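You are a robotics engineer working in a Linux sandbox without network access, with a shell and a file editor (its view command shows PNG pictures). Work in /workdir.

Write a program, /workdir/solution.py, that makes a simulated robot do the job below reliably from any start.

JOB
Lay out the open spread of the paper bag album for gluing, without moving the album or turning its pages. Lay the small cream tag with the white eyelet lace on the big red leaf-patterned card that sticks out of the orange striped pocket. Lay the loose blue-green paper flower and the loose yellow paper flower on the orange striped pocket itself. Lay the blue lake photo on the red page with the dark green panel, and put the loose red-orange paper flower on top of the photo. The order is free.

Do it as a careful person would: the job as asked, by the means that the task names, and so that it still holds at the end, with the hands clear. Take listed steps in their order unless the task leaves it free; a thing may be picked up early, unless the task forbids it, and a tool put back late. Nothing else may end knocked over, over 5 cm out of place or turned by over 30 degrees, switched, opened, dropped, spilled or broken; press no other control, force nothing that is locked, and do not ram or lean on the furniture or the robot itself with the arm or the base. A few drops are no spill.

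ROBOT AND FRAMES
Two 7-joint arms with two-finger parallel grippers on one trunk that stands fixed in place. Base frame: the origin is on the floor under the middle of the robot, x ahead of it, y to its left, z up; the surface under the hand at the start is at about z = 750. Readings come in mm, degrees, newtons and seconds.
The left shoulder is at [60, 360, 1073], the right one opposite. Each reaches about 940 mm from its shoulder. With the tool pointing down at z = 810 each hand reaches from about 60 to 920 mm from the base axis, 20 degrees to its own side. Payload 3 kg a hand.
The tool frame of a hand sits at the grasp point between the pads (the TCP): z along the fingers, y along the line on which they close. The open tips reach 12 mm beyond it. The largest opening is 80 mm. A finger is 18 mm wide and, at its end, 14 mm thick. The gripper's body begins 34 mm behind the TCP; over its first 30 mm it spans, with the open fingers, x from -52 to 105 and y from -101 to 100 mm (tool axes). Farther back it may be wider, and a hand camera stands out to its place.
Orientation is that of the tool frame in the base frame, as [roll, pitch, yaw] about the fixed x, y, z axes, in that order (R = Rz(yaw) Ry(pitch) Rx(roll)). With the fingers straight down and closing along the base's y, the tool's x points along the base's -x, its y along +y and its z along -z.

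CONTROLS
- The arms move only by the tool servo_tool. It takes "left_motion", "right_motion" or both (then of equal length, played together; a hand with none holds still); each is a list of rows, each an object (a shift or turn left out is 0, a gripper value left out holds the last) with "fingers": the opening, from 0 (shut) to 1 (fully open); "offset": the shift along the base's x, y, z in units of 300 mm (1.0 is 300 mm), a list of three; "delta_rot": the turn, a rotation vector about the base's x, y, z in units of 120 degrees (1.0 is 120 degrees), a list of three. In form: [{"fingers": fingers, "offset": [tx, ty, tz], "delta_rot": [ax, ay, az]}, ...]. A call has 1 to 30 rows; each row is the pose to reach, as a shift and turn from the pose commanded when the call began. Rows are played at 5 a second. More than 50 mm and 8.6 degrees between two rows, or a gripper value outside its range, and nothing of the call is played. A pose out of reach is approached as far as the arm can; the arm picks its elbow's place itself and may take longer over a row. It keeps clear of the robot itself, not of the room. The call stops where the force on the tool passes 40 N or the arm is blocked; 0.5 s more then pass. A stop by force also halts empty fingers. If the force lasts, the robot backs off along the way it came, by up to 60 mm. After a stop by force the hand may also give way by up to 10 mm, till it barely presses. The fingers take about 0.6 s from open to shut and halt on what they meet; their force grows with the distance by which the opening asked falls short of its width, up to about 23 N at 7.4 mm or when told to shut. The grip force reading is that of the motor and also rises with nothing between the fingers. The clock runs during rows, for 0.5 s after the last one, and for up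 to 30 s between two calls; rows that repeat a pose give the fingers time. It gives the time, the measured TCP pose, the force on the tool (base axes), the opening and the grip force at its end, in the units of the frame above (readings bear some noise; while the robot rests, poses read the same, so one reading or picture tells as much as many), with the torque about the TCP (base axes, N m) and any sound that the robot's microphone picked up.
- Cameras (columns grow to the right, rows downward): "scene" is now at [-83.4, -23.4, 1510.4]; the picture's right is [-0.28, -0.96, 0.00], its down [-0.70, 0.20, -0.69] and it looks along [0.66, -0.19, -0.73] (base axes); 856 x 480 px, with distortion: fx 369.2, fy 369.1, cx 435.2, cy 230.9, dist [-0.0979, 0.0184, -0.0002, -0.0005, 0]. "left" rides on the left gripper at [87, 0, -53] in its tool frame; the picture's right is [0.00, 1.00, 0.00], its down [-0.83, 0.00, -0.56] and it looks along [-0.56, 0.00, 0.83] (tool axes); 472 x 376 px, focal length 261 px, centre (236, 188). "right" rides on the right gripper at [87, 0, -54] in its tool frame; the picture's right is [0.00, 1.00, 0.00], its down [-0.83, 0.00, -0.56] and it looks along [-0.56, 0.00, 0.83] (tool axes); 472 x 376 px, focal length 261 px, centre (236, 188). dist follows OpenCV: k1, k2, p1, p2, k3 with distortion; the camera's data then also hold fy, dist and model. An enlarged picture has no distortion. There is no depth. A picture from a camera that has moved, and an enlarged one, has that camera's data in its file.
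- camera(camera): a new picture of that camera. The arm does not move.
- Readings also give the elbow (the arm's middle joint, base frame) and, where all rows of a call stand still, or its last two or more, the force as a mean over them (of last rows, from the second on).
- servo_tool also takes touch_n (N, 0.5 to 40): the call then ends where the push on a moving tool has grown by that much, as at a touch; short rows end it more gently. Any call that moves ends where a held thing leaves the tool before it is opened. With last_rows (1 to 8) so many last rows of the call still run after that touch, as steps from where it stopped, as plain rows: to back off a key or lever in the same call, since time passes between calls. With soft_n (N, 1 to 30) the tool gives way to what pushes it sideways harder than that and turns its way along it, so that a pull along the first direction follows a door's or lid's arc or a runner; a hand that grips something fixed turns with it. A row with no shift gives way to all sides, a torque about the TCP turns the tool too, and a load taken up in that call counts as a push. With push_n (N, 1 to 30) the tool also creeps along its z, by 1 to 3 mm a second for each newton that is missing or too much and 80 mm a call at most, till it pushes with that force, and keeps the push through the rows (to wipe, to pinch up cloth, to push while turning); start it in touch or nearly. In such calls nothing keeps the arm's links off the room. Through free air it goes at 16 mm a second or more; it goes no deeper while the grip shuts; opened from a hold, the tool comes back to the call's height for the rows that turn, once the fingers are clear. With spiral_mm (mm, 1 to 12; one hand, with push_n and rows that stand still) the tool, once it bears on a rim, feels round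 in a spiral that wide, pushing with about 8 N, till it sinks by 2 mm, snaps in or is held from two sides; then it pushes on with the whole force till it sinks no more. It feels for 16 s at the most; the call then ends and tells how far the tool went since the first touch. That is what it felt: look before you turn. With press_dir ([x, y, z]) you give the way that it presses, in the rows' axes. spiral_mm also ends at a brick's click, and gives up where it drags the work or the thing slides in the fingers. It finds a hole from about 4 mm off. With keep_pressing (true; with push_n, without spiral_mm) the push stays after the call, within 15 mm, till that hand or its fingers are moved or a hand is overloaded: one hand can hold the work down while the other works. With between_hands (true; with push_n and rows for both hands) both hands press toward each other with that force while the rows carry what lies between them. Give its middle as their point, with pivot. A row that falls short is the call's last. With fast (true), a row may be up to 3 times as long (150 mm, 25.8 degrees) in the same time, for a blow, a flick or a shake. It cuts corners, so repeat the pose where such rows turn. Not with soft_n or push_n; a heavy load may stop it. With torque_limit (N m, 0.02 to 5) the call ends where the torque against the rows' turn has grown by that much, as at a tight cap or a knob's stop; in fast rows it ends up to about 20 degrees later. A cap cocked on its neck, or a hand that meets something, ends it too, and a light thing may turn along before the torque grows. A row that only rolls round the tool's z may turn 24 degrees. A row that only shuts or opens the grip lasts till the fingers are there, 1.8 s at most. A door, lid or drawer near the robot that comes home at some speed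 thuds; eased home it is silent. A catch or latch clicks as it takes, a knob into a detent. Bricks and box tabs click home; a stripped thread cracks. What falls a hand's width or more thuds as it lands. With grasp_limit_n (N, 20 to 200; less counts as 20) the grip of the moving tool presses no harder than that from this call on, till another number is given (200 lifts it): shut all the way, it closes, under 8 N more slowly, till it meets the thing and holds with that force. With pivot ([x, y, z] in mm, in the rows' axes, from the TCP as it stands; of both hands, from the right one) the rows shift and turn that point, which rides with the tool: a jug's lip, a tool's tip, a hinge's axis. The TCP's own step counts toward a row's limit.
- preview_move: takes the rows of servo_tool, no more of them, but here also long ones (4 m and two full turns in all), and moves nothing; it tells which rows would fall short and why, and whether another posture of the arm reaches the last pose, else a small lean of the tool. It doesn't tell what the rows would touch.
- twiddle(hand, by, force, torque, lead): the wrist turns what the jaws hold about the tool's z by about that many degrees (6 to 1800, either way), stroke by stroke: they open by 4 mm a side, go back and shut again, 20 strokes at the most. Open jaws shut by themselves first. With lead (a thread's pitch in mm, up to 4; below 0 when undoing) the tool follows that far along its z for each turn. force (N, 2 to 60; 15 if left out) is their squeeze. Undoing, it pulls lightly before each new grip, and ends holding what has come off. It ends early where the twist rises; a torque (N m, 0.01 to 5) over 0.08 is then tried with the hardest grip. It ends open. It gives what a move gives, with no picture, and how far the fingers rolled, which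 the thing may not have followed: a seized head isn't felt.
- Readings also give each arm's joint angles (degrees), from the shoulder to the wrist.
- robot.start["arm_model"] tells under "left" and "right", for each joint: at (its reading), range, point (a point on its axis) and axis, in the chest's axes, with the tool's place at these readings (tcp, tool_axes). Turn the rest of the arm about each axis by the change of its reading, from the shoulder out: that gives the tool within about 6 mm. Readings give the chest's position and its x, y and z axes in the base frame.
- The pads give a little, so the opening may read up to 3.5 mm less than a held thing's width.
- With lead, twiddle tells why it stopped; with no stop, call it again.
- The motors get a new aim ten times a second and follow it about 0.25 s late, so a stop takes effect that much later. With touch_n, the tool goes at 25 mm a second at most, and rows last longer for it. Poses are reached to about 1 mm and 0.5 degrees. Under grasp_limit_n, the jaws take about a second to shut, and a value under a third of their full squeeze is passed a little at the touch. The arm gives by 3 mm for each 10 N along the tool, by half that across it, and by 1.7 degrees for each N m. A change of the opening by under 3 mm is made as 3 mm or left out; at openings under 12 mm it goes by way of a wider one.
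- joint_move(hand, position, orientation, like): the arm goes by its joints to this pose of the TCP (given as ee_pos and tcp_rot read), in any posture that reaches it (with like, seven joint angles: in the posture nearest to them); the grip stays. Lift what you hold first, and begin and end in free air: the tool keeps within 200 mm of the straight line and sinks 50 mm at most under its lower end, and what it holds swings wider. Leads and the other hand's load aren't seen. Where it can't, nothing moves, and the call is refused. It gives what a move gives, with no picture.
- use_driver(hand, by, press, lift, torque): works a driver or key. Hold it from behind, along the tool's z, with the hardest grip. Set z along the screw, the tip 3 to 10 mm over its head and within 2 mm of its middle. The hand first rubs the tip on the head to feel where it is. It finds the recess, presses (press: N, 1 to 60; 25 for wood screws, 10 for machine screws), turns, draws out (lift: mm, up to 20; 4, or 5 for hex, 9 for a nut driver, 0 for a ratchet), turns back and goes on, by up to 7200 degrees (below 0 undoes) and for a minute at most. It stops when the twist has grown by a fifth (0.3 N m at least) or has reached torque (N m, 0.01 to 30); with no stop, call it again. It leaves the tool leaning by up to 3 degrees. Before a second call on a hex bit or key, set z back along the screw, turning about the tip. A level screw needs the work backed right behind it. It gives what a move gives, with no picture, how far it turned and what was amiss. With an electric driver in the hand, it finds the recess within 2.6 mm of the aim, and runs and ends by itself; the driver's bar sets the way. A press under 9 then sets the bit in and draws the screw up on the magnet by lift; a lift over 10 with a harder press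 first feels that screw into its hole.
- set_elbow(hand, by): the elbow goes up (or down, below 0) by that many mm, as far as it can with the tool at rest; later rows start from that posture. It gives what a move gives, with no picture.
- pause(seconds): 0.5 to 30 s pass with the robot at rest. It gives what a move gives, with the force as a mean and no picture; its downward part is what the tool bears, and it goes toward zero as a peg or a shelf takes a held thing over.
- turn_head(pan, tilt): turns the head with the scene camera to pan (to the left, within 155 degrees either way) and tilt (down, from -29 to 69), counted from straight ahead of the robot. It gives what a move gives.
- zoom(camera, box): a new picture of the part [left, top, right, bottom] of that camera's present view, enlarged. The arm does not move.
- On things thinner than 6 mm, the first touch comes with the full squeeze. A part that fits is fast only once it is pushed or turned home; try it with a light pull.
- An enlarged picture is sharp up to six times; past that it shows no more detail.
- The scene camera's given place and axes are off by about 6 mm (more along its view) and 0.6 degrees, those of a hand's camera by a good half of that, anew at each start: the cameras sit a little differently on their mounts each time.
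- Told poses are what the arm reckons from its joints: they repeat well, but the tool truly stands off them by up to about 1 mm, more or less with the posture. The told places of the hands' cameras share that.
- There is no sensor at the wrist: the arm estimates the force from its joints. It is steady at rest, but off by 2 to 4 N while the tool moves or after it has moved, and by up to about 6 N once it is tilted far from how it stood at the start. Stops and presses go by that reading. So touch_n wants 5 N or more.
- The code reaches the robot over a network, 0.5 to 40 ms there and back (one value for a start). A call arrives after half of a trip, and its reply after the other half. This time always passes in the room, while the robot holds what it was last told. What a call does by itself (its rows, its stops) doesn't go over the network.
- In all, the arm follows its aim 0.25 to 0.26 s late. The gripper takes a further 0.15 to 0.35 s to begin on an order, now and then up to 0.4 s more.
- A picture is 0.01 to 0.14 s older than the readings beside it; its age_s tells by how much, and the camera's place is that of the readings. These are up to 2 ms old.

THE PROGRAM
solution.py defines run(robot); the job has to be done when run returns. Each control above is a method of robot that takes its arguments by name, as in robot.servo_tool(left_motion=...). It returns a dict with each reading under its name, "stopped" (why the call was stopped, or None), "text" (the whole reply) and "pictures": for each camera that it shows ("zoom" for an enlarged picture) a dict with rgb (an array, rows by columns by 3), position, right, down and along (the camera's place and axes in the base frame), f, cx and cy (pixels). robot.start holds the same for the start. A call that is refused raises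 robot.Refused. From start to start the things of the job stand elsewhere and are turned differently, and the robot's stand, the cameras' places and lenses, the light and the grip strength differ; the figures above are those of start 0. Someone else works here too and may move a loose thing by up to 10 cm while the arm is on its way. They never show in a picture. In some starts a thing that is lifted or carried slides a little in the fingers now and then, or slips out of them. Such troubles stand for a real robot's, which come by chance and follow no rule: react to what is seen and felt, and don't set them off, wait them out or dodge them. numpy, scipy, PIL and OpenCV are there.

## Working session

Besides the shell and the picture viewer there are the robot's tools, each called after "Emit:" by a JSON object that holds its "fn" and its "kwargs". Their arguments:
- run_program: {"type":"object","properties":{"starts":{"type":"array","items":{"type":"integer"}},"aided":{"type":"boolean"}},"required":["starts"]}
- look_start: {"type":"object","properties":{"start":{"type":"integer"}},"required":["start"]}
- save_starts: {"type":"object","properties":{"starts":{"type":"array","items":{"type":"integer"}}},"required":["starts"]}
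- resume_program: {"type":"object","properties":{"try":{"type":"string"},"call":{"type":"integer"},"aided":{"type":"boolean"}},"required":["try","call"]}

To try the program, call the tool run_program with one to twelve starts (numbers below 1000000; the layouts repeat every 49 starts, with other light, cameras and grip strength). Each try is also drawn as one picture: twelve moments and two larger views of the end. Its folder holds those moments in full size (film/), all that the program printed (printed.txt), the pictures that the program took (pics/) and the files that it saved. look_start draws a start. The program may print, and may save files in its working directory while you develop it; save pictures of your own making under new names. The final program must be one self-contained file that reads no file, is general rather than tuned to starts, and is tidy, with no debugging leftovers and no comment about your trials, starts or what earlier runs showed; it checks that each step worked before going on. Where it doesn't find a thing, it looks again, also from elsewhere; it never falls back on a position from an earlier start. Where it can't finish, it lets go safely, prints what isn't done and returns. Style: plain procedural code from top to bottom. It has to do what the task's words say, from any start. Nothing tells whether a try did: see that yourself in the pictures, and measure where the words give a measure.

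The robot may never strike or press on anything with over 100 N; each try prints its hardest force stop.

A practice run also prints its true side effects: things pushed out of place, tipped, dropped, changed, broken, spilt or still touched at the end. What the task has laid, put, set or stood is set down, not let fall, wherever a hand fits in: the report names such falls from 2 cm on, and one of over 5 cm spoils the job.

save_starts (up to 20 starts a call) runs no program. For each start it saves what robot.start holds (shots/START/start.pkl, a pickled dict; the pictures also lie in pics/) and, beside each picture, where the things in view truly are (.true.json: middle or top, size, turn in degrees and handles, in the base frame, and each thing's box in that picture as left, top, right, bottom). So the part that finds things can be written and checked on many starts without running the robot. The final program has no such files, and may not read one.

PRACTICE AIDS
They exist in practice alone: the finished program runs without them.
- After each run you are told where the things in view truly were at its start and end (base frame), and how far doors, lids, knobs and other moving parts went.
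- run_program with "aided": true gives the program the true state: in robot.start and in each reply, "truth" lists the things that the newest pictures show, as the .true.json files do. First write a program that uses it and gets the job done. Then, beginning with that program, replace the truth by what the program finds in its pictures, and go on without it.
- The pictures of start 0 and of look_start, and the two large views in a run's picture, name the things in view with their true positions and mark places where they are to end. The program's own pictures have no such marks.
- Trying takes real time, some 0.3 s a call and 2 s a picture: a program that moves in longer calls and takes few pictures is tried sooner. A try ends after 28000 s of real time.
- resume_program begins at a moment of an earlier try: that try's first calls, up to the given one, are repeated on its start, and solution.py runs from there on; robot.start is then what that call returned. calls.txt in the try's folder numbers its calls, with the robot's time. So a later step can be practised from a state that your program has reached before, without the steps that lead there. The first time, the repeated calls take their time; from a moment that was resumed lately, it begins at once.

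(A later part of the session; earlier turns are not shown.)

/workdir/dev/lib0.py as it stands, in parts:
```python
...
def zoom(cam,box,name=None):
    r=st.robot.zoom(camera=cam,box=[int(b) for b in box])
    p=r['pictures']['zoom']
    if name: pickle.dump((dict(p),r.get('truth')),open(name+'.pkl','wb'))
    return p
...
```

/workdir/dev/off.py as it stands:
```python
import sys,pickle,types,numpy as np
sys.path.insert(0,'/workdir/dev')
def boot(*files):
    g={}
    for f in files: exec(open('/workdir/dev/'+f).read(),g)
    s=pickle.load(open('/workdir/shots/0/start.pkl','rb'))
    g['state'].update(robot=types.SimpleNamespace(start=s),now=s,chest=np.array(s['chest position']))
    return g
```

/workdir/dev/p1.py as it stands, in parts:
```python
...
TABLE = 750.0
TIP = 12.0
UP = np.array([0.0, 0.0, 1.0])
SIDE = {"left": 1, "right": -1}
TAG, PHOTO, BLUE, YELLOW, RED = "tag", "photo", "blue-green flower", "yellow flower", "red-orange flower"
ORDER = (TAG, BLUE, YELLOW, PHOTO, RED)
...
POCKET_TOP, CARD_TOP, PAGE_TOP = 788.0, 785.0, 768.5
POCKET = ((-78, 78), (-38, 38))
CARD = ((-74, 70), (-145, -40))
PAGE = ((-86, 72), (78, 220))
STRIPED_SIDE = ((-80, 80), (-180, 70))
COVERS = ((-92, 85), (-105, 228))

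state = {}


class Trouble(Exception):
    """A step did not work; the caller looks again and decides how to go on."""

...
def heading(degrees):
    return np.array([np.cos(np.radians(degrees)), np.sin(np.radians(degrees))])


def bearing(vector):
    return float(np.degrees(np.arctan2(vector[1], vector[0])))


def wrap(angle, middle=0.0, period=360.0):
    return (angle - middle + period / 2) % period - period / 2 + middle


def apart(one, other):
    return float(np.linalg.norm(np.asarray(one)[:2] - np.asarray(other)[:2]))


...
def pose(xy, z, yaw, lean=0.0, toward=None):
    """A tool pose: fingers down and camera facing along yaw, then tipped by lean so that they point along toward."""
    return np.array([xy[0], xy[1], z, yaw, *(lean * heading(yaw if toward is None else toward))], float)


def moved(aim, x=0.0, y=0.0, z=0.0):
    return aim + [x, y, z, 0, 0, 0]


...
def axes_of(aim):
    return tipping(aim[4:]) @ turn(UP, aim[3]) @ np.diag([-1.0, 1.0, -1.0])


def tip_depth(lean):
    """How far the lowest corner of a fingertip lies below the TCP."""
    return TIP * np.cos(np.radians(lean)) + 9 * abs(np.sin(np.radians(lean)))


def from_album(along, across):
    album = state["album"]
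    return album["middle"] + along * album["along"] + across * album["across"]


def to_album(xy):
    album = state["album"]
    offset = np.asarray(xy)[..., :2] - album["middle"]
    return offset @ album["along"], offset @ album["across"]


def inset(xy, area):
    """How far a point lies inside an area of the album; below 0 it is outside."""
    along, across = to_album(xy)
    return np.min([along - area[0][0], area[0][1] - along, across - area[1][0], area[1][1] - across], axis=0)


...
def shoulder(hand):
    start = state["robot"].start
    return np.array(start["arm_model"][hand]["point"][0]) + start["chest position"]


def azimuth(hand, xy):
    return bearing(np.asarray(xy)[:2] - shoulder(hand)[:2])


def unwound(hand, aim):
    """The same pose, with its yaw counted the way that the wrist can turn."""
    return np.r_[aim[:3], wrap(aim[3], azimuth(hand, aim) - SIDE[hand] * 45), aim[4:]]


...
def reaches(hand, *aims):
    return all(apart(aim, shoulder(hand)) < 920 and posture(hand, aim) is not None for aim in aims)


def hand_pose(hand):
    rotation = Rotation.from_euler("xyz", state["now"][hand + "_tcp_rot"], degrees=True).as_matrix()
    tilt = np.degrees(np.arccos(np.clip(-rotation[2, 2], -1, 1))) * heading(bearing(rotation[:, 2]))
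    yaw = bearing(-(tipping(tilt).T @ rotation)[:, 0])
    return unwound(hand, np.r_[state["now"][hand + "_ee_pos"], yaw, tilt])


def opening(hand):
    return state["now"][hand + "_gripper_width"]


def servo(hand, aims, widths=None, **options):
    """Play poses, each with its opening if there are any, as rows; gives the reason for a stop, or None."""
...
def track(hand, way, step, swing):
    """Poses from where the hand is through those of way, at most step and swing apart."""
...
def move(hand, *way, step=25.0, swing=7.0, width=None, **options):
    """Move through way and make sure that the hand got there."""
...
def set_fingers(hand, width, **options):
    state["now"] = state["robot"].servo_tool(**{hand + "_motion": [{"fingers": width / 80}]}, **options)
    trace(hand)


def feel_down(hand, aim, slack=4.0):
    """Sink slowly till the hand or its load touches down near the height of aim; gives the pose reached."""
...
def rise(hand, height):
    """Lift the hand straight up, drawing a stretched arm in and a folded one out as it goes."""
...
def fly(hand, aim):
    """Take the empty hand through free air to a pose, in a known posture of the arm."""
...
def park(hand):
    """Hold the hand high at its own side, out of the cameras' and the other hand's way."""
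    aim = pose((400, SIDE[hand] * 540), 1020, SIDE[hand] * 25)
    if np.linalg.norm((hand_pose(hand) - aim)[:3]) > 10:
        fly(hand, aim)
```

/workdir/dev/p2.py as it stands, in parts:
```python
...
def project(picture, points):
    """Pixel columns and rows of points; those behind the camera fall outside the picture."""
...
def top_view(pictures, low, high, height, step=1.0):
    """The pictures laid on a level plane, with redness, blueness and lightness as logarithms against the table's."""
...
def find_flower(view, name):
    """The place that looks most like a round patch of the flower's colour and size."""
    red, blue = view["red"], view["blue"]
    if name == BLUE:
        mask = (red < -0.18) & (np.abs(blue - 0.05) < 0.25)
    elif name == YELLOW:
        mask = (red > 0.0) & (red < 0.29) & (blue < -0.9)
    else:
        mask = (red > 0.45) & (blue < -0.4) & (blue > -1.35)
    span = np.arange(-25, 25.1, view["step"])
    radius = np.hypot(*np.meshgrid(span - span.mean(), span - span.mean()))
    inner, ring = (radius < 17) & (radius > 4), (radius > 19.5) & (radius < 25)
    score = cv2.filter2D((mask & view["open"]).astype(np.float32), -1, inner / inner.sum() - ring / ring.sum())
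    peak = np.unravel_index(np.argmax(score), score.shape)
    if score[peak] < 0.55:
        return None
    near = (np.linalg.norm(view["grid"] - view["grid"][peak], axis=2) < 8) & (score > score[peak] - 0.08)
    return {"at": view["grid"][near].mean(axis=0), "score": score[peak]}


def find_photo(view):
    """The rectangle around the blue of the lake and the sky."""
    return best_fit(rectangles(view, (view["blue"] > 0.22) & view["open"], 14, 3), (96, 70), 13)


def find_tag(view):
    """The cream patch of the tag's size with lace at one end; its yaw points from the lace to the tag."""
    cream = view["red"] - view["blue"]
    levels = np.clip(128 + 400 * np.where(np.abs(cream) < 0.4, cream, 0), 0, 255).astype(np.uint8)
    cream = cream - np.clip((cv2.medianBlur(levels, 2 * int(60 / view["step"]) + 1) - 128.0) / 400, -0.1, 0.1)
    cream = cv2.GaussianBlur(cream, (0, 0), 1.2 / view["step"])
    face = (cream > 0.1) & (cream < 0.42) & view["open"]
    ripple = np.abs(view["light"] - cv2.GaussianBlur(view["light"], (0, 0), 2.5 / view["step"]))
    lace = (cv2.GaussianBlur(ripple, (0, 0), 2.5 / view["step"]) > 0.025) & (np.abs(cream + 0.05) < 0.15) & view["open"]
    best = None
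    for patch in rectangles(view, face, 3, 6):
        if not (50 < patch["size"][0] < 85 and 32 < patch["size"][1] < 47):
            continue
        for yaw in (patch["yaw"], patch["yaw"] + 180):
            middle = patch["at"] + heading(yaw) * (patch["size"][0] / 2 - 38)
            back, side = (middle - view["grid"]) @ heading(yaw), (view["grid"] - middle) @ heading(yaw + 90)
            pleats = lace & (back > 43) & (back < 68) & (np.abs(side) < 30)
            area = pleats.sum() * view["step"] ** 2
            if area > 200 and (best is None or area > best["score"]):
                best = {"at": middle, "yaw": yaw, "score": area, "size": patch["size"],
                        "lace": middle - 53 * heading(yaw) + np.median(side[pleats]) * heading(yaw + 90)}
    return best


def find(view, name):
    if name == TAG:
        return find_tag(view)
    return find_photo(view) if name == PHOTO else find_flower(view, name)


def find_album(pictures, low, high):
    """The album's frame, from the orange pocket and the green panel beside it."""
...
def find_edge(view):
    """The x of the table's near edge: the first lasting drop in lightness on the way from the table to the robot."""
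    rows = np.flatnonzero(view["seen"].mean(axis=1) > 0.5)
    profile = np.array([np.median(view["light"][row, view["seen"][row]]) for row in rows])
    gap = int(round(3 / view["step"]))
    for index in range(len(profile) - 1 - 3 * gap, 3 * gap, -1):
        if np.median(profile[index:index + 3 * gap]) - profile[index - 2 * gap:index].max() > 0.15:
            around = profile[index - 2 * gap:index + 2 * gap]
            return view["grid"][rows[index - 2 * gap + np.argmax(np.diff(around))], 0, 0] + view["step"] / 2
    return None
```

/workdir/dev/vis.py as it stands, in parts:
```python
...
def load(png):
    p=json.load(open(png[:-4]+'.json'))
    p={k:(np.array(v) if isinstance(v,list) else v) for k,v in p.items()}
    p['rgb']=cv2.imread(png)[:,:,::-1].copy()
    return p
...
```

View /workdir/tmp/s.png

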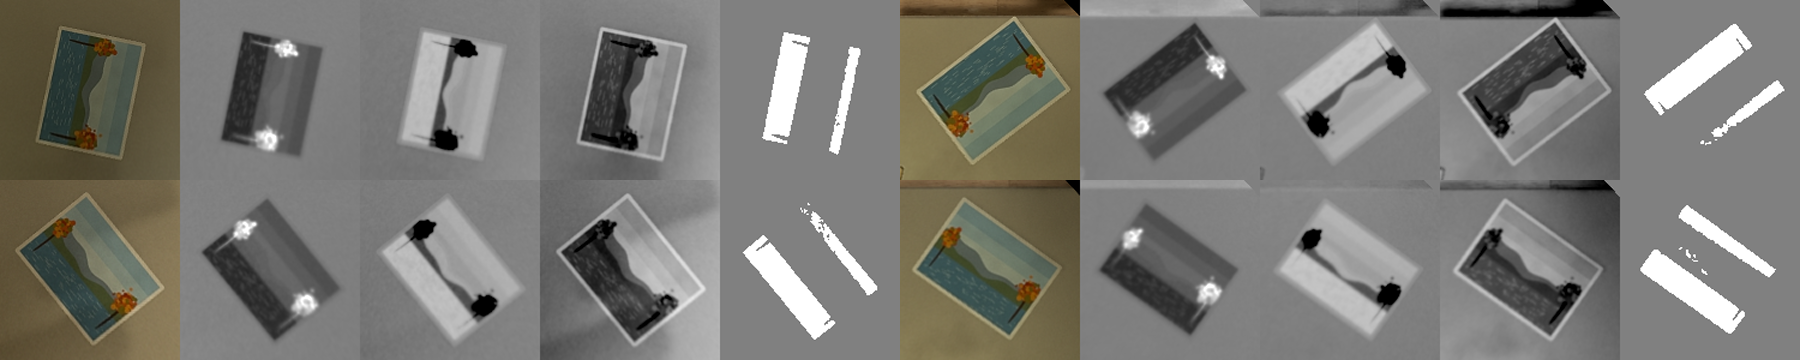

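View /workdir/tmp/s2.png

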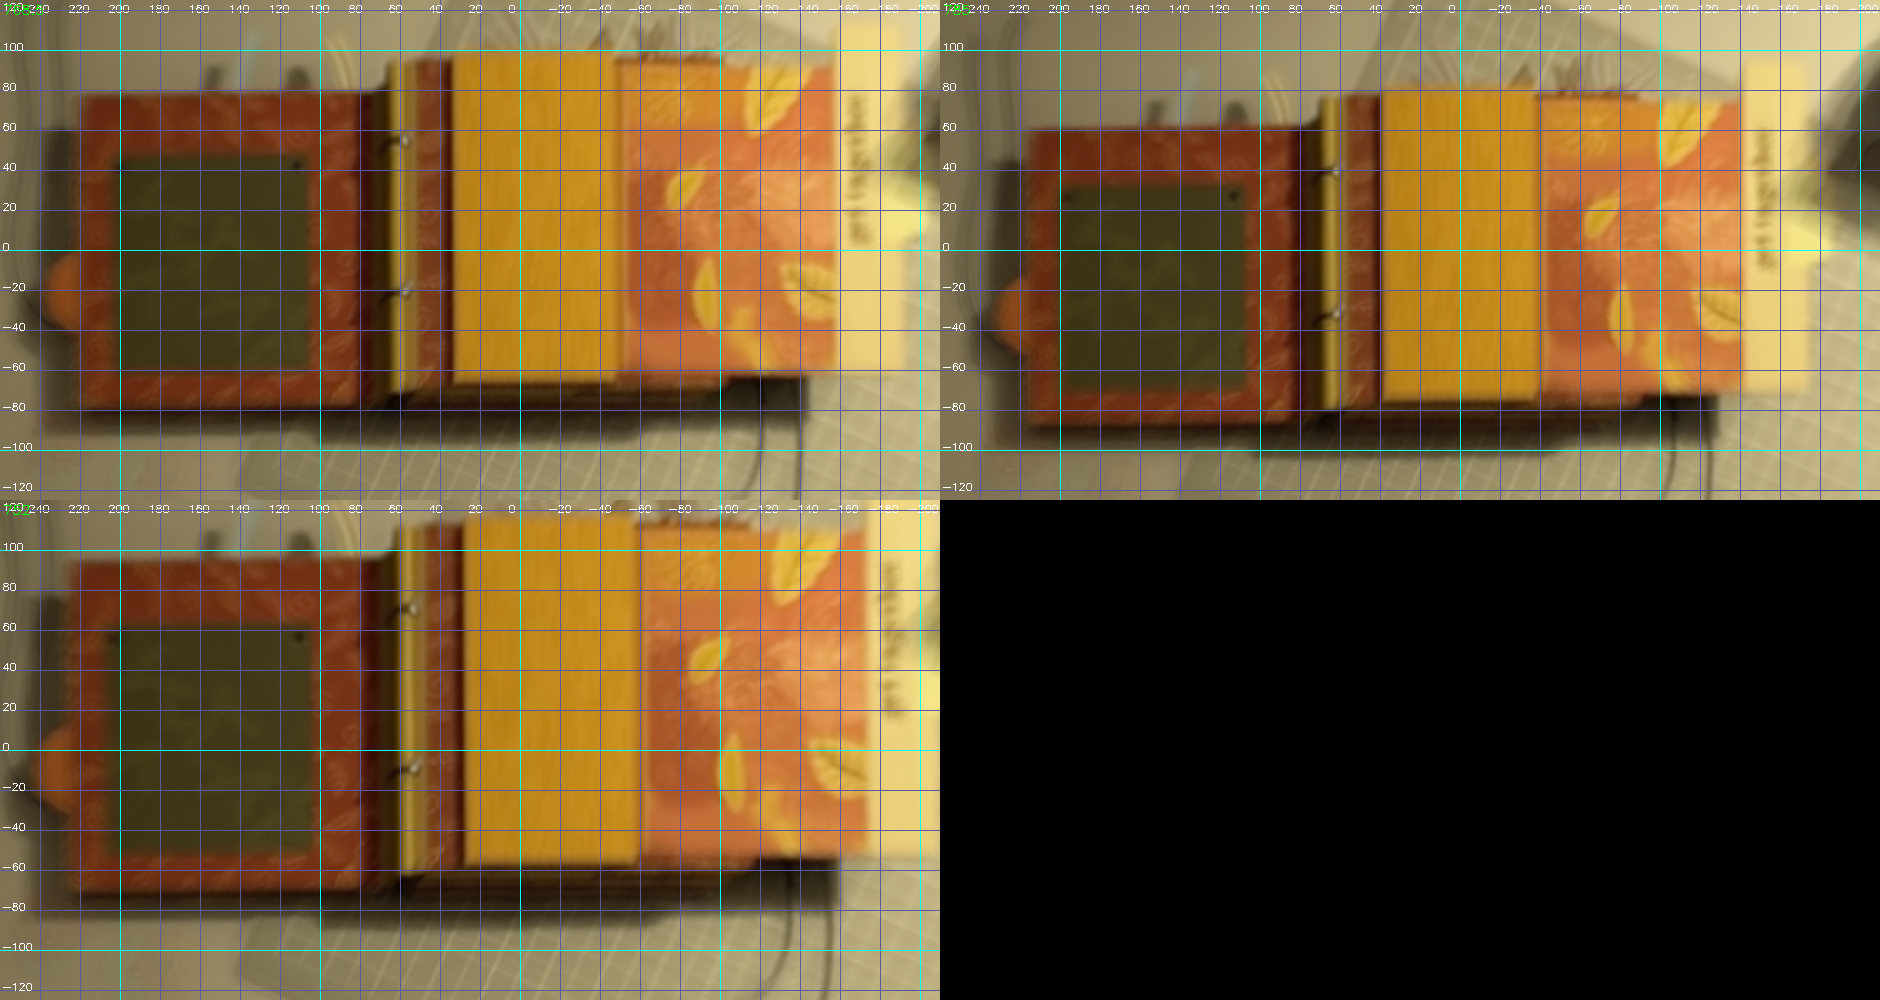

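```bash
cd /workdir && python3 - <<'E'
import re
s=open('dev/p1.py').read()
a=s.index('POCKET = '); b=s.index('state = {}')
s=s[:a]+'''POCKET = ((-78, 78), (-38, 38))
CARD = ((-72, 74), (-140, -42))
PAGE = ((-78, 78), (80, 220))
COVERS = ((-80, 85), (-95, 225))
STRIPED_SIDE = ((-80, 98), (-195, 70))
RED_SIDE = ((-80, 82), (70, 243))

# Where along the table's edge the left hand takes the photo, and how far inside the edge its middle stays.
SCOOP_Y, SCOOP_INSET = 20.0, 13.0

'''+s[b:]
open('dev/p1.py','w').write(s)
s=open('dev/p2.py').read()
s=s.replace('''(view["blue"] > 0.22) & view["open"], 14, 3), (96, 70), 13)''','''(view["blue"] - view["red"] > 0.2) & view["open"], 9, 3), (96, 70), 13)''')
s=s.replace('(np.abs(blue - 0.05) < 0.25)','(np.abs(blue - 0.04) < 0.17)')
s=s.replace('score[peak] < 0.55','score[peak] < 0.6')
s=s.replace('32 < patch["size"][1] < 47):','32 < patch["size"][1] < 47 and patch["filled"] > 0.75):')
s=s.replace('''profile = np.array([np.median(view["light"][row, view["seen"][row]]) for row in rows])''','''profile = np.array([np.median((view["light"] - view["red"])[row, view["seen"][row]]) for row in rows])''')
s+='''def along_ray(view, xy, height):
    """Where the camera's ray through a point of the view meets another height."""
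    eye = view["eye"]
    return eye[:2] + (xy - eye[:2]) * (eye[2] - height) / (eye[2] - view["height"])


def album_outline(view):
    """The part of a view that the album covers."""
    parts = ((STRIPED_SIDE, POCKET_TOP), (RED_SIDE, PAGE_TOP), (COVERS, TABLE))
    return np.any([inset(along_ray(view, view["grid"], height), area) > -2 for area, height in parts], axis=0)


def settled(view, thing):
    """A find with the height of the surface that it lies on, and its place corrected for that height."""
    for area, height in ((((-80, 80), (-38, 70)), POCKET_TOP), (STRIPED_SIDE, CARD_TOP), (RED_SIDE, PAGE_TOP), (None, TABLE)):
        place = along_ray(view, thing["at"], height + 2)
        if area is None or inset(place, area) > 0:
            lace = {"lace": thing["lace"] + place - thing["at"]} if "lace" in thing else {}
            return {**thing, **lace, "at": place, "on": height}


def scene_pictures():
    """Enlarged pictures of the table's left, right and far parts, with both hands out of the way."""
    robot = state["robot"]
    park("left")
    park("right")
    pictures = []
    for xs, ys in (((250, 760), (-40, 680)), ((250, 760), (-680, 40)), ((570, 1080), (-400, 400))):
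        columns, rows = project(state["scene"], np.array([[x, y, TABLE] for x in xs for y in ys]))
        box = [int(columns.min()), int(rows.min()), int(columns.max()), int(rows.max())]
        pictures.append(dict(robot.zoom(camera="scene", box=box)["pictures"]["zoom"]))
    return pictures


def table_view(pictures):
    """A top view of the whole table, shifted to agree with what the hand's camera saw."""
    shifted = [{**picture, "position": np.array(picture["position"]) + state["scene shift"]} for picture in pictures]
    return top_view(shifted, (250, -680), (1080, 680), TABLE + 2, 1.5)


def hand_picture(hand):
    return state["robot"].camera(camera=hand)["pictures"][hand]


def lookout(hand, xy, z, yaw):
    """A pose above a point from which the hand's camera sees it."""
    facing = azimuth(hand, xy)
    for spin in (yaw, facing):
        for lean, back in ((0, 0), (-12, 0), (-22, 0), (0, 50), (10, 80)):
            aim = pose(xy - back * heading(facing), z, spin, lean, facing)
            if reaches(hand, aim):
                return aim
    raise Trouble("the %s hand cannot look at %s" % (hand, np.round(xy)))


def learn_the_place():
    """Measure the album and the table's edge, and keep a view of the bare album."""
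    robot = state["robot"]
    park("left")
    park("right")
    for tilt in (48, 42, 54):
        state["now"] = robot.turn_head(pan=0, tilt=tilt)
        state["scene"] = robot.camera(camera="scene")["pictures"]["scene"]
        pictures = scene_pictures()
        rough = find_album(pictures, (450, -550), (1080, 550))
        for hand in ("right", "left"):
            middle = rough["middle"] + 40 * rough["across"] if rough else np.array([800.0, -SIDE[hand] * -60.0])
            fly(hand, lookout(hand, middle - [180, 0], 1020, 0))
            album = find_album([hand_picture(hand)], middle - 300, middle + 300)
            if album:
                break
            park(hand)
        if album:
            shift = (album["middle"] + album["panel"] - rough["middle"] - rough["panel"]) / 2 if rough else np.zeros(2)
            state.update({"album": album, "scene shift": np.r_[shift, 0]})
            state["bare"] = table_view(pictures)
            state["edge"] = find_edge(top_view(pictures, (200, -250), (album["middle"][0] - 200, 250), TABLE, 1.5))
            if state["edge"] is not None:
                state["edge"] += shift[0]
                return
    raise Trouble("the album or the table's edge was not found")


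def survey():
    """Find the loose things, on the table or on the album; look with the hands for those that are missing."""
    view, bare = table_view(scene_pictures()), state["bare"]
    change = np.hypot(view["red"] - bare["red"], 0.6 * (view["blue"] - bare["blue"]))
    change = np.maximum(change, 0.35 * np.abs(view["light"] - bare["light"]))
    view["open"] = view["seen"] & ((cv2.blur(change, (3, 3)) > 0.09) | ~album_outline(view))
    view["open"] &= view["grid"][..., 0] > state["edge"] - 60
    finds = {name: find(view, name) for name in ORDER}
    things = {name: settled(view, thing) for name, thing in finds.items() if thing}
    for hand, ahead, y in (("right", 60, -330), ("right", 230, -110), ("left", 230, 130), ("left", 60, 350)):
        if len(things) < len(ORDER):
            spot = np.array([state["edge"] + ahead, y])
            park("left" if hand == "right" else "right")
            fly(hand, lookout(hand, spot, 1000, 0))
            view = top_view([hand_picture(hand)], spot - [90, 300], spot + [350, 300], TABLE + 2, 1.5)
            view["open"] = view["seen"] & ~album_outline(view)
            for name in set(ORDER) - set(things):
                thing = find(view, name)
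                if thing:
                    things[name] = settled(view, thing)
    note("survey", things)
    return things


def look_closely(hand, name, thing):
    """Find a thing again in the hand's camera, near where it was last seen."""
    picture = hand_picture(hand)
    height = thing["on"] + (1.0 if name in (TAG, PHOTO) else 3.5)
    view = top_view([picture], thing["at"] - 190, thing["at"] + 190, height)
    if thing["on"] == TABLE:
        view["open"] = view["seen"] & ~album_outline(view)
    else:
        view["open"] = view["seen"] & (np.linalg.norm(view["grid"] - thing["at"], axis=2) < (100 if name in (TAG, PHOTO) else 32))
    found = find(view, name)
    note("look", {name: found})
    if found is None and thing["on"] == TABLE:
        raise Trouble("the %s is no longer where it was" % name)
    return {**thing, **(found or {})}, picture


'''
s=s.replace('-SIDE[hand] * -60.0','SIDE[hand] * 60.0')
open('dev/p2.py','w').write(s)
E
cat > dev/p3.py <<'E'
# ---------------------------------------------------------------- planning

def corners(photo):
    return np.array([photo["at"] + long * heading(photo["yaw"]) + short * heading(photo["yaw"] + 90)
                     for long in (-51, 51) for short in (-38, 38)])


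def in_place(name, things):
    thing = things.get(name)
    if thing is None or thing["on"] == TABLE:
        return False
    if name == TAG:
        return inset(thing["at"], CARD) > 15
    if name == PHOTO:
        return inset(corners(thing), PAGE).min() > -8
    if name == RED:
        if not in_place(PHOTO, things):
            return False
        offset, yaw = thing["at"] - things[PHOTO]["at"], things[PHOTO]["yaw"]
        return abs(offset @ heading(yaw)) < 37 and abs(offset @ heading(yaw + 90)) < 24
    other = things.get(YELLOW if name == BLUE else BLUE)
    return inset(thing["at"], POCKET) > 13 and not (name == YELLOW and other and apart(other["at"], thing["at"]) < 28)


def goals_for(name, things):
    """Places on the album for the tag or a flower, as (point, height), the best first."""
    if name == TAG:
        return [(from_album(along, -90), CARD_TOP) for along in (4, -6, -16)]
    if name == RED:
        return [(things[PHOTO]["at"], PAGE_TOP + 0.5)]
    other = things.get(YELLOW if name == BLUE else BLUE)
    if other is None or inset(other["at"], POCKET) < -10:
        return [(from_album(along, -3), POCKET_TOP) for along in (24, 14, 4, -5)]
    taken = to_album(other["at"])[0]
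    spots = [along for along in (taken - 46, taken + 46, taken - 41, taken + 41) if abs(along) < 60]
    return [(from_album(along, -3), POCKET_TOP) for along in spots]


def to_path(xy, photo):
    """How far a point is from the way that the photo will slide."""
    turning_place = np.array([state["edge"] + 75, SCOOP_Y])
    way = np.vstack([np.linspace(photo["at"], turning_place, 40), np.linspace(turning_place, turning_place - [65, 0], 5)])
    return np.linalg.norm(way - xy, axis=1).min()


def free_spots(name, things):
    """Clear places on the table that both hands reach, off the photo's way, as (point, height)."""
    spots = [np.array([state["edge"] + x, y]) for y in (-110, -40, 30, 100, -180, 170) for x in (130, 190, 80)]
    others = [(thing["at"], 125 if other in (TAG, PHOTO) else 70) for other, thing in things.items() if other != name]
    sliding = PHOTO in things and name == RED and not in_place(PHOTO, things)
    return [(spot, TABLE) for spot in spots
            if all(apart(spot, place) > room + 40 * (name == TAG) for place, room in others)
            and inset(spot, COVERS) < -60 and not (sliding and to_path(spot, things[PHOTO]) < 115)]


def finger_room(name, things, aim):
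    """The least distance from the open fingers and the dipping camera to anything else that stands up."""
    fingers = [aim[:2] + side * heading(aim[3] + 90) for side in (-34, 34)]
    rooms = [25.0]
    for other, thing in things.items():
        if other not in (name, PHOTO):
            rooms += [apart(finger, thing.get("lace", thing["at"])) - (42 if other == TAG else 30) for finger in fingers]
    if things[name]["on"] == TABLE:
        rooms += [-inset(finger, COVERS) - 12 for finger in fingers]
        if aim[4:] @ heading(aim[3]) > 3:
            rooms.append(-inset(aim[:2] - 105 * heading(aim[3]), COVERS) - 45)
    return min(rooms)


def flower_grasp(hand, name, things, lean):
    """The reachable pose over a flower that leaves the fingers most room, leaning like the pose it is laid in."""
    thing = things[name]
    options = []
    for spin in range(-90, 91, 15):
        for rank, tilt in enumerate((min(lean, 12), 0, 15, -12, -22)):
            aim = pose(thing["at"], thing["on"] + tip_depth(tilt) + 1, azimuth(hand, thing["at"]) + spin, tilt)
            options.append((min(finger_room(name, things, aim), 10) - abs(spin) / 30 - rank, aim))
    options.sort(key=lambda option: -option[0])
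    return next((aim for _, aim in options[:40] if reaches(hand, aim, moved(aim, z=50))), None)


def flower_release(hand, goals):
    """The pose that lays a flower on the best goal within reach, and what it costs."""
    spine = bearing(state["album"]["along"])
    for limit in (20, 30):
        for rank, (xy, height) in enumerate(goals):
            yaw = azimuth(hand, xy) if height == TABLE else np.clip(wrap(azimuth(hand, xy), spine), spine - 25, spine + 25)
            for lean in range(0, 11 if height == TABLE else limit + 1, 5):
                aim = pose(xy, height + tip_depth(lean) + 2, yaw, lean)
                if reaches(hand, moved(aim, *(6 * heading(yaw)), 30)):
                    return aim, lean + 6 * rank
    return None, np.inf


def tag_grasp(hand, tag, roll):
    for lean in (0, -8, 8, -15, 15):
        aim = pose(tag["lace"], tag["on"] + tip_depth(lean) + 1, tag["yaw"] + roll, lean)
        if reaches(hand, aim, moved(aim, z=50)):
            return aim
    return None


def tag_release(hand, goals, roll):
    """The poses that set the hanging tag's tip down and draw it back till it lies flat, and what they cost."""
    spine = bearing(state["album"]["along"])
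    for limit in (20, 35):
        for rank, (xy, height) in enumerate(goals):
            yaw = azimuth(hand, xy) if height == TABLE else np.clip(wrap(azimuth(hand, xy), spine), spine - 15, spine + 15)
            for lean in range(0, 11 if height == TABLE else limit + 1, 5):
                way = [pose(xy + ahead * heading(yaw), height + tip_depth(lean) + up, yaw + roll, lean, yaw)
                       for ahead, up in ((8, 98), (4, 80), (-22, 60), (-42, 34), (-53, 12), (-55, 5))]
                if reaches(hand, moved(way[0], *(6 * heading(yaw))), way[-1]):
                    return way, lean + 6 * rank
    return None, np.inf


def plan(hand, name, things, goals):
    """How one hand would take the tag or a flower and lay it on one of the goals, or None."""
    if name != TAG:
        release, cost = flower_release(hand, goals)
        grasp = None if release is None else flower_grasp(hand, name, things, np.linalg.norm(release[4:]))
        return None if grasp is None else {"hand": hand, "grasp": grasp, "release": [release], "cost": cost}
    options = []
    for roll in (0, 180):
        grasp = tag_grasp(hand, things[TAG], roll)
        release, cost = (None, np.inf) if grasp is None else tag_release(hand, goals, roll)
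        if release is not None:
            cost += 3 * np.linalg.norm(grasp[4:]) + roll / 9
            options.append({"hand": hand, "grasp": grasp, "release": release, "cost": cost})
    return min(options, key=lambda option: option["cost"], default=None)


def best_plan(name, things, goals):
    options = [option for option in (plan(hand, name, things, goals) for hand in SIDE) if option]
    return min(options, default=None,
               key=lambda option: option["cost"] + apart(option["grasp"], shoulder(option["hand"])) / 100)


# ---------------------------------------------------------------- the tag and the flowers

def hover_over(name, things, goals, chosen):
    """Come down over a thing, looking again after each move, till it lies between the open fingers."""
    hand = chosen["hand"]
    park("left" if hand == "right" else "right")
    fly(hand, lookout(hand, chosen["grasp"][:2], things[name]["on"] + 130, chosen["grasp"][3]))
    for _ in range(5):
        things[name], _ = look_closely(hand, name, things[name])
        chosen = plan(hand, name, things, goals)
        if chosen is None:
            raise Trouble("the %s has moved out of the %s hand's reach" % (name, hand))
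        hover = unwound(hand, moved(chosen["grasp"], z=28))
        now = hand_pose(hand)
        if np.linalg.norm((now - hover)[:3]) < 8 and abs(now[3] - hover[3]) < 20:
            return chosen
        clear = max(hover[2], POCKET_TOP + 40)
        way = [np.r_[now[:2], max(now[2], clear), now[3:]], np.r_[hover[:2], clear, hover[3:]]] if apart(now, hover) > 25 else []
        move(hand, *way, hover, width=46 if name == TAG else 52)
    raise Trouble("the %s does not stay in one place" % name)


def pick_up(name, chosen):
    """Touch the surface beside a flower or the tag's lace with the fingertips and shut them just above it."""
    hand, grasp = chosen["hand"], chosen["grasp"]
    move(hand, moved(grasp, z=9), step=10)
    touch = feel_down(hand, grasp)
    move(hand, np.r_[grasp[:2], touch[2] + 0.9, grasp[3:]])
    set_fingers(hand, 0, grasp_limit_n=200 if name == TAG else 20)
    state["holding"] = hand
    if not holds(hand, name):
        raise Trouble("the fingers did not catch the %s" % name)


def holds(hand, name):
    low, high = {TAG: (0.4, 12), PHOTO: (0.1, 4)}.get(name, (26, 40))
    return low < opening(hand) < high


def carry(hand, name, to, height):
    """Lift the load to a height and take it over to a pose."""
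    now = hand_pose(hand)
    outward = heading(azimuth(hand, now)) * np.clip(345 - apart(now, shoulder(hand)), 0, 30)
    move(hand, moved(now, z=20), moved(now, *outward, max(height - now[2], 25)), step=12)
    move(hand, np.r_[to[:2], max(height, to[2]), to[3:]], step=20, swing=6)
    if not holds(hand, name):
        raise Trouble("the %s slipped out of the fingers" % name)


def lay(name, things, goals, chosen):
    """Take the tag or a flower to one of the goals and set it down there."""
    chosen = hover_over(name, things, goals, chosen)
    hand, release = chosen["hand"], chosen["release"]
    pick_up(name, chosen)
    if name == TAG:
        carry(hand, name, release[0], POCKET_TOP + 110)
        move(hand, *release, step=8)
    else:
        carry(hand, name, release[0], POCKET_TOP + 40)
        move(hand, moved(release[0], z=10), step=10)
        move(hand, moved(feel_down(hand, release[0], slack=7), z=0.5))
    set_fingers(hand, 40 if name == TAG else 46)
    state["holding"] = None
    move(hand, moved(hand_pose(hand), z=30), step=10)


def place(name, things, aside=False):
    """Lay a thing on its goal; where no one hand can, or it is only to go aside, lay it on a free spot instead."""
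    for goals in [free_spots(name, things)] if aside else [goals_for(name, things), free_spots(name, things)]:
        chosen = best_plan(name, things, goals)
        if chosen:
            note("plan", chosen)
            return lay(name, things, goals, chosen)
    raise Trouble("neither hand can move the %s" % name)


# ---------------------------------------------------------------- the photo

def drag(start, end, width):
    """Press both fingertips on the photo and slide it from one pose of the hand to another."""
    now = hand_pose("left")
    move("left", np.r_[start[:2], min(now[2], start[2] + 60), start[3:]], moved(start, z=8), width=width)
    feel_down("left", start)
    servo("left", [hand_pose("left")] * 2, push_n=12)
    aims = track("left", [np.r_[end[:2], hand_pose("left")[2], end[3:]]], 5.0, 2.5)
    for first in range(0, len(aims), 27):
        now = hand_pose("left")
        stopped = servo("left", [now] * 3 + [np.r_[aim[:2], now[2], aim[3:]] for aim in aims[first:first + 27]], push_n=12)
        if stopped:
            raise Trouble(stopped)
    move("left", moved(hand_pose("left"), z=25), step=10)


def slide_to_edge(photo):
    """Slide the photo till one short side juts out over the table's edge; gives its place there."""
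    park("right")
    fly("left", lookout("left", photo["at"], TABLE + 130, wrap(photo["yaw"] - 90, -90, 180)))
    for _ in range(9):
        photo, picture = look_closely("left", PHOTO, photo)
        (x, y), askew, z = photo["at"], wrap(photo["yaw"], 0, 180), TABLE + TIP + 1
        edge = state["edge"]
        if x < edge + 110:
            seen = find_edge(top_view([picture], (edge - 50, y - 110), (edge + 60, y + 110), TABLE))
            edge = state["edge"] = edge if seen is None else seen
            note("edge", seen)
        lined_up = abs(askew) < 12 and abs(y - SCOOP_Y) < 45 and x < edge + 110
        if lined_up and abs(askew) < 6 and x < edge + SCOOP_INSET + 5:
            return photo
        if lined_up or x < edge + 40:
            grip = photo["at"] + 12 * heading(askew)
            target = edge + SCOOP_INSET if lined_up else edge + 75
            drag(pose(grip, z, askew), pose((target + 12, y), z, 0 if lined_up else askew), 40)
        else:
            yaws = [yaw for yaw in sorted((askew - 90, askew + 90, askew - 270), key=lambda yaw: abs(yaw + 90))
                    if abs(unwound("left", pose(photo["at"], z, yaw))[3] - yaw) < 1 and reaches("left", pose(photo["at"], z, yaw))]
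            if not yaws:
                raise Trouble("the photo is out of the left hand's reach")
            drag(pose(photo["at"], z, yaws[0]), pose((edge + 75, SCOOP_Y), z, -90), 64)
        now = hand_pose("left")
        move("left", lookout("left", now[:2], TABLE + 130, now[3]))
        photo = {**photo, "at": now[:2]}
    raise Trouble("the photo would not slide to the table's edge")


def edgewise(tip, toward, pitch, back):
    """The pose with one finger above the other that points along toward and down by pitch at tip, back mm away."""
    aim = pose(tip, tip[2], toward - 90, 90 - pitch, toward)
    return moved(aim, *(-back * axes_of(aim)[:, 2]))


def scoop(photo):
    """Reach around the jutting side of the photo and shut the fingers on its faces."""
    askew = wrap(photo["yaw"], 0, 180)
    grasp = edgewise(np.r_[photo["at"] + 51 * heading(askew), TABLE + 0.5], askew, 20, 94)
    move("left", pose(grasp[:2] + [20, 0], grasp[2] + 130, -90), width=80)
    move("left", moved(grasp, -45, 0, 60), moved(grasp, -45, 0, -5), step=20)
    move("left", moved(grasp, z=-5), step=5, touch_n=8)
    for width in (60, 40, 20):
        move("left", grasp, width=width)
    set_fingers("left", 0, grasp_limit_n=200)
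    state["holding"] = "left"
    if not holds("left", PHOTO):
        raise Trouble("the fingers did not catch the photo")
    move("left", moved(grasp, 20, 0, 30), step=10)


def lay_photo():
    """Stand the photo's free side on the red page, lower the held side on the lower finger and draw that away."""
    album = state["album"]
    across, toward = np.r_[album["across"], 0], bearing(-album["across"])
    foot = np.r_[album["panel"], PAGE_TOP] - 51 * across
    standing = edgewise(foot, toward, 48, 94)
    move("left", edgewise(np.array([state["edge"] + 130, 80, TABLE + 40]), 0, 80, 94), step=20, swing=6)
    move("left", edgewise(foot + [-30, 0, 40] + 40 * across, toward, 75, 94), moved(standing, z=15), step=20, swing=6)
    if not holds("left", PHOTO):
        raise Trouble("the photo slipped out of the fingers")
    servo("left", track("left", [standing], 2.0, 2.0), touch_n=5)
    state["holding"] = None
    for slope, pitch, width in ((44, 50, 12), (38, 52, 24), (32, 54, 36), (26, 54, 48), (20, 54, 60), (15, 54, 72), (10, 54, 80)):
        rim = foot + 102 * (across * np.cos(np.radians(slope)) + UP * np.sin(np.radians(slope)))
        aim = edgewise(rim, toward, pitch, -8 if slope > 40 else 0)
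        aim = moved(aim, *(axes_of(aim)[:, 1] * width / 2))
        move("left", aim, step=8, width=width)
    move("left", moved(aim, *(25 * across)), step=3)
    move("left", moved(aim, *(55 * across + 80 * UP)))
    move("left", pose(hand_pose("left")[:2], 900, toward - 70))


def place_photo(things):
    photo = things[PHOTO]
    if photo["on"] != TABLE:
        raise Trouble("the photo lies askew on the album")
    for name in (TAG, BLUE, YELLOW, RED):
        if name in things and things[name]["on"] == TABLE and to_path(things[name]["at"], photo) < 95:
            return place(name, things, aside=True)
    scoop(slide_to_edge(photo))
    lay_photo()


# ---------------------------------------------------------------- the job

def let_go():
    """Set down whatever a hand still holds, open it and lift both hands clear."""
    hand = state.get("holding")
    if hand and 0.1 < opening(hand) < 42:
        now = hand_pose(hand)
        servo(hand, track(hand, [np.r_[now[:2], TABLE + TIP, now[3:]]], 3.0, 3.0), touch_n=5)
    if hand:
        set_fingers(hand, 50)
    state["holding"] = None
    for hand in SIDE:
        rise(hand, 900)


def run(robot):
    state.clear()
    state.update(robot=robot, now=robot.start)
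    undone, tries = list(ORDER), dict.fromkeys(ORDER, 0)
    try:
        learn_the_place()
        while True:
            things = survey()
            undone = [name for name in ORDER if not in_place(name, things)]
            due = [name for name in undone if name in things and tries[name] < 7 and (name != RED or PHOTO not in undone)]
            if not due:
                break
            name = due[0]
            tries[name] += 1
            try:
                if name == PHOTO:
                    place_photo(things)
                else:
                    place(name, things)
            except (Trouble, robot.Refused) as trouble:
                print("%s: %s" % (name, trouble))
                let_go()
        park("left")
        park("right")
    except (Trouble, robot.Refused) as trouble:
        print("Stopped: %s" % trouble)
        let_go()
    print("Not done: " + ", ".join(undone) if undone else "All five things lie in their places.")
E
cat > dev/dbg.py <<'E'


def trace(h):
    r=state['now']
    with open('trace.txt','a') as f:
        print(h[0],'t',r['clock'],r[h+'_ee_pos'],np.round(hand_pose(h)[3:]),'F',r[h+'_ft_force'],'w',r[h+'_gripper_width'],r[h+'_gripper_force'],'J',[int(j) for j in r[h+'_joint angles']],(r['stopped'] or '')[:150],[ (k,v) for k,v in r.items() if 'sound' in k or 'hear' in k or 'short' in k] or '',file=f)
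        if 'truth' in r:
            print('      ',[(x['name'][-6:],[int(c) for c in x['centre']],x.get('yaw'),x.get('tilt')) for x in r['truth'] if x['name'] in('paper flower','lace tag','old lake photo') and np.linalg.norm(np.array(x['centre'])-r[h+'_ee_pos'])<130],file=f)
def note(what,x):
    def fmt(v):
        if isinstance(v,dict): return '{'+' '.join(f'{k}:{fmt(u)}' for k,u in v.items())+'}'
        if isinstance(v,list): return fmt(v[0])
        if isinstance(v,(np.ndarray,float,np.floating)): return str(np.round(np.array(v,float),1 if np.ndim(v) else 2))
        return str(v)
    with open('trace.txt','a') as f: print('##',what,fmt(x),file=f)
E
cat > dev/build.sh <<'E'
cd /workdir && cat dev/p1.py dev/p2.py dev/p3.py dev/dbg.py > solution.py && python3 -c "import solution"
E
sh dev/build.sh; python3 dev/t1.py | grep -o "photo\[[^a]*\|NO [A-Za-z]*\| t\[[^b]*\|edge.*" | tr '\n' ' '
cat > dev/t3.py <<'E'
import sys,time,json,glob; sys.path.insert(0,'dev')
from off import *
globals().update(boot('p1.py','p2.py','p3.py'))
np.set_printoptions(precision=0,suppress=True,linewidth=200)
for s in range(30):
    T={}
    for f in glob.glob(f'shots/{s}/**/*.true.json',recursive=True):
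        for x in json.load(open(f))['things']: T[(x['name'],tuple(x['centre']))]=x
    g=lambda n:[x for k,x in T.items() if k[0]==n]
    P=np.array(g('striped album page')[0]['centre'][:2])
    state['album']=dict(middle=P+[-10,13],along=heading(24),across=heading(114),panel=P+[-78,152]); state['edge']=P[0]-442
    t=g('lace tag')[0]; c=np.array(t['centre'][:2])
    things={TAG:dict(at=c,yaw=t['yaw']+180,lace=c+53*heading(t['yaw']),on=TABLE)}
    for n,x in zip((BLUE,YELLOW,RED),g('paper flower')): things[n]=dict(at=np.array(x['centre'][:2]),on=TABLE)
    x=g('old lake photo')[0]; things[PHOTO]=dict(at=np.array(x['centre'][:2]),yaw=x['yaw'],on=TABLE)
    o=f'{s} {P}'; t0=time.time()
    for n in ORDER:
        if n==PHOTO:
            o+=' block' if to_path(things[RED]['at'],things[PHOTO])<95 else ''
            things[PHOTO]=dict(at=state['album']['panel'],yaw=114,on=PAGE_TOP); continue
        goals=goals_for(n,things); p=best_plan(n,things,goals)
        if p is None:
            p=best_plan(n,things,free_spots(n,things)); o+=' RELAY'+(p['hand'][0] if p else 'FAIL')
            things[n]['at']=p['release'][0][:2]; p=best_plan(n,things,goals)
        r=p['release'][0]; o+=f" {n[0]}:{p['hand'][0]} {np.linalg.norm(p['grasp'][4:]):.0f}/{np.linalg.norm(r[4:]):.0f} v{to_album(r[:2])[0]:.0f}"+('*' if abs(wrap(r[3]))>90 else '')
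        things[n]=dict(at=r[:2],on=POCKET_TOP)
    print(o,f'{time.time()-t0:.1f}s')
E
python3 dev/t3.py
```

```text
photo[2.9 0.9] 0.4 [93.9 68.5] 0.85  edge 5.5  t[ 2.8 -7.7]895.50  photo[0.8 3. ] 0.4 [99.7 72.9] 0.88  edge -1.5  t[ 0.7 15.4]855.00  photo[-0.1  0.7] 0.1 [98.7 72.3] 0.87  edge 0.5  t[365.  166.6]409.50  NO photo photo[-0.5 -2.1] 0.5 [97.  71.4] 0.88  edge 3.5  t[-2.9 -0.2]915.75  NO photo photo[1.2 0.1] 0.2 [93.9 68.3] 0.86  edge 3.5  t[353.1   9.6]486.00  photo[ 5.2 -2.4] -0.5 [99.5 73.3] 0.87  edge 4.5  t[5.  3.9]913.50  photo[ 0.8 -1.2] -0.1 [98.2 72.1] 0.87  edge 2.5 NO tag photo[ 3.7 -0.5] 0.3 [98.2 72.3] 0.87  edge 5.5  t[-8.   0.2]893.25  photo[-0.4 -2.7] 0.3 [95.6 70.4] 0.86  edge 2.5  t[ 10.4 -14.7]915.75  photo[1.1 1.6] 0.0 [95.2 70.5] 0.88  edge 3.5  t[-3.2 -3.8]873.00  0 [810. -83.] t:r 0/10 v12 b:r 10/10 v24 y:r 0/0 v-22 r:l 0/0 v-6 0.4s
1 [860.  17.] t:r 0/35 v12 b:l 12/30 v24 y:l 12/20 v-22 block r:l 0/0 v-6 1.4s
2 [810. -83.] t:r 0/10 v12 b:r 10/10 v24 y:r 0/0 v-22 r:l 0/0 v-6 0.4s
3 [810.  17.] t:r 0/15 v12 b:l 12/15 v24 y:l 5/5 v-22 block r:l 0/0 v-6 1.3s
4 [860.  17.] t:r 0/35 v12 b:l 12/30 v24 y:r 12/25 v-22 block r:l 0/0 v-6 1.7s
5 [760. -33.] t:r 0/0 v12 b:r 0/0 v24 y:l 0/0 v-22 r:r 0/0 v-6 0.1s
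6 [860. -33.] t:r 0/20 v-8* RELAYl b:r 12/20 v-5 y:r 5/5 v-51 block r:l 0/0 v-6 2.3s
7 [810.  17.] t:r 0/15 v12 b:l 12/15 v24 y:l 5/5 v-22 r:l 0/0 v-6 0.3s
8 [810. -33.] t:r 0/10 v12 b:r 12/15 v24 y:r 0/0 v-22 r:l 0/0 v-6 0.8s
9 [860.  17.] t:r 0/35 v12 b:l 12/30 v24 y:l 12/20 v-22 r:l 0/0 v-6 1.3s
10 [810. -33.] t:r 0/10 v12 b:r 12/15 v24 y:r 0/0 v-22 r:l 0/0 v-6 0.3s
11 [760.  17.] t:l 0/20 v12 b:l 0/0 v24 y:r 0/0 v-22 block r:l 0/0 v-6 0.2s
12 [860. -33.] t:r 0/20 v-8 b:r 12/20 v-5 y:r 5/5 v-51 r:l 0/0 v-6 1.0s
13 [810. -33.] t:r 0/10 v12 b:r 12/15 v24 y:r 0/0 v-22 r:l 0/0 v-6 0.9s
14 [860.  17.] t:r 0/35 v12 b:l 12/30 v24 y:l 12/20 v-22 r:l 0/0 v-6 1.8s
15 [860. -33.] t:r 0/20 v-8* b:r 12/20 v-5 y:r 5/5 v-51 r:l 15/0 v-6 1.2s
16 [860.  17.] t:r 0/35 v12 b:l 12/30 v24 y:l 12/20 v-22 r:l 0/0 v-6 1.5s
17 [810. -33.] t:r 0/10 v12 b:r 12/15 v24 y:r 0/0 v-22 r:l 0/0 v-6 0.3s
18 [810. -33.] t:r 0/10 v12 b:r 12/15 v24 y:r 0/0 v-22 r:l 0/0 v-6 0.3s
19 [760. -33.] t:r 0/0 v12 b:r 0/0 v24 y:r 0/0 v-22 r:r 0/0 v-6 0.5s
20 [860. -33.] t:r 0/20 v-8 b:r 12/20 v-5 y:r 5/5 v-51 r:l 0/0 v-6 1.1s
21 [810. -33.] t:r 0/10 v12 b:r 12/15 v24 y:r 0/0 v-22 block r:l 0/0 v-6 0.3s
22 [810. -33.] t:r 0/10 v12 b:r 12/15 v24 y:r 0/0 v-22 r:l 15/0 v-6 1.0s
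23 [810. -33.] t:r 0/10 v12 b:r 12/15 v24 y:r 0/0 v-22 block r:l 0/0 v-6 0.9s
24 [810. -83.] t:r 0/10 v12 b:r 10/10 v24 y:r 0/0 v-22 block r:l 0/0 v-6 0.5s
25 [810.  17.] t:r 0/15 v12 b:l 12/15 v24 y:l 5/5 v-22 r:l 0/0 v-6 1.0s
26 [810. -33.] t:r 0/10 v12 b:r 12/15 v24 y:r 0/0 v-22 r:l 0/0 v-6 0.3s
27 [860.  17.] t:r 0/35 v12 b:l 12/30 v24 y:l 12/20 v-22 block r:l 0/0 v-6 1.5s
28 [860. -33.] t:r 0/20 v-8 b:r 12/20 v-5 y:r 5/5 v-51 r:r 12/25 v-6 1.4s
29 [810.  17.] t:r 0/15 v12 b:l 12/15 v24 y:l 5/5 v-22 block r:l 0/0 v-6 1.0s
```

```bash
cd /workdir && sed -i 's/for limit in (20, 30):/for limit in (20, 25, 30):/; s/for limit in (20, 35):/for limit in (20, 25, 30):/' dev/p3.py && sh dev/build.sh
```

```text
(no output)
```

Emit:
{"fn": "run_program", "kwargs": {"starts": [0], "aided": true}}

```text
start 0: the program ran to its end; ended at 318 s after 244 calls; force stops 0; side effects: none; picture: runs/012_start0/film.png
truly, at the start (base frame, mm): paper flower middle [489.0, 13.0, 752.0], turned -59.0 degrees; striped album page middle [810.0, -83.0, 782.0], turned to -0.0 degrees (shut 0.0, open 180.0); lace tag middle [601.0, -426.0, 751.0], turned 179.0 degrees; floral pull-out card middle [854.0, -161.0, 784.0], turned -66.0 degrees; old lake photo middle [595.0, 125.0, 750.0], turned 76.0 degrees; red album page middle [744.0, 63.0, 766.0], turned to 180.5 degrees (shut 0.0, open 180.0); paper flower middle [427.0, -152.0, 752.0], turned 84.0 degrees; paper flower middle [508.0, -178.0, 752.0], turned 166.0 degrees; eyelet lace middle [547.0, -427.0, 754.0], its own corners [[574.0, -413.0, 759.0], [523.0, -409.0, 754.0], [519.0, -439.0, 755.0], [574.0, -443.0, 757.0]], 72% lying open; chipboard card middle [695.0, 295.0, 750.0], turned -87.0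 degrees; album tie middle [743.0, 181.0, 752.0]; album tie middle [762.0, 174.0, 752.0]; journal card middle [735.0, 80.0, 766.0], turned 114.0 degrees; album cover middle [742.0, 63.0, 756.0], turned to 180.5 degrees (shut 0.0, open 180.0); chipboard card middle [790.0, 300.0, 750.0], turned -94.0 degrees; rubber stamp middle [675.0, -525.0, 764.0], turned -84.0 degrees
truly, at the end (base frame, mm): paper flower middle [824.0, -59.0, 790.0], turned -80.0 degrees; striped album page middle [811.0, -82.0, 782.0], turned to -0.0 degrees (shut 0.0, open 180.0); lace tag middle [838.0, -149.0, 786.0], turned -170.0 degrees; floral pull-out card middle [857.0, -160.0, 784.0], turned -65.0 degrees; old lake photo middle [381.0, 13.0, 750.0], turned 1.0 degrees; red album page middle [744.0, 63.0, 766.0], turned to 180.5 degrees (shut 0.0, open 180.0); paper flower middle [785.0, -76.0, 790.0], turned 76.0 degrees; paper flower middle [508.0, -178.0, 752.0], turned 166.0 degrees; colored pencil middle [485.0, 684.0, 753.0], turned -117.0 degrees; colored pencil middle [498.0, 751.0, 753.0], turned -103.0 degrees; rubber stamp middle [675.0, -525.0, 764.0], turned -84.0 degrees; colored pencil middle [505.0, 795.0, 753.0], turned -97.0 degrees; torn blotted tag middle [678.0, 565.0, 750.0], turned -76.0 degrees; chipboard tag middle [685.0, 430.0, 750.0], turned -2.0 degrees; embosser crank middle [698.0, -790.0, 867.0], turned to 0.0 degrees (shut 0.0, open 1800.0); rubber stamp middle [735.0, -522.0, 764.0], turned -95.0 degrees
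truly, parts that move: striped album page turns from 0 (shut) to 180 (open) degrees: -0 at the start, -0 to -0 on the way, -0 at the end; red album page turns from 0 (shut) to 180 (open) degrees: 180.5 at the start, 180.5 to 180.5 on the way, 180.5 at the end; album cover turns from 0 (shut) to 180 (open) degrees: 180.5 at the start, 180.5 to 180.5 on the way, 180.5 at the end; embosser crank turns from 0 (shut) to 1800 (open) degrees: 0 at the start, 0 to 0 on the way, 0 at the end; olive album page turns from 0 (shut) to 180 (open) degrees: -0 at the start, -0 to -0 on the way, -0 at the end; brown album page turns from 0 (shut) to 180 (open) degrees: -0 at the start, -0 to -0 on the way, -0 at the end
tag: the tag is no longer where it was
photo: the left hand fell short of its aim
photo: the photo is no longer where it was
photo: the photo is no longer where it was
photo: the photo is no longer where it was
photo: the photo is no longer where it was
photo: the photo is no longer where it was
tag: the tag is no longer where it was
photo: the photo is no longer where it was
Not done: tag, photo, red-orange flower
```

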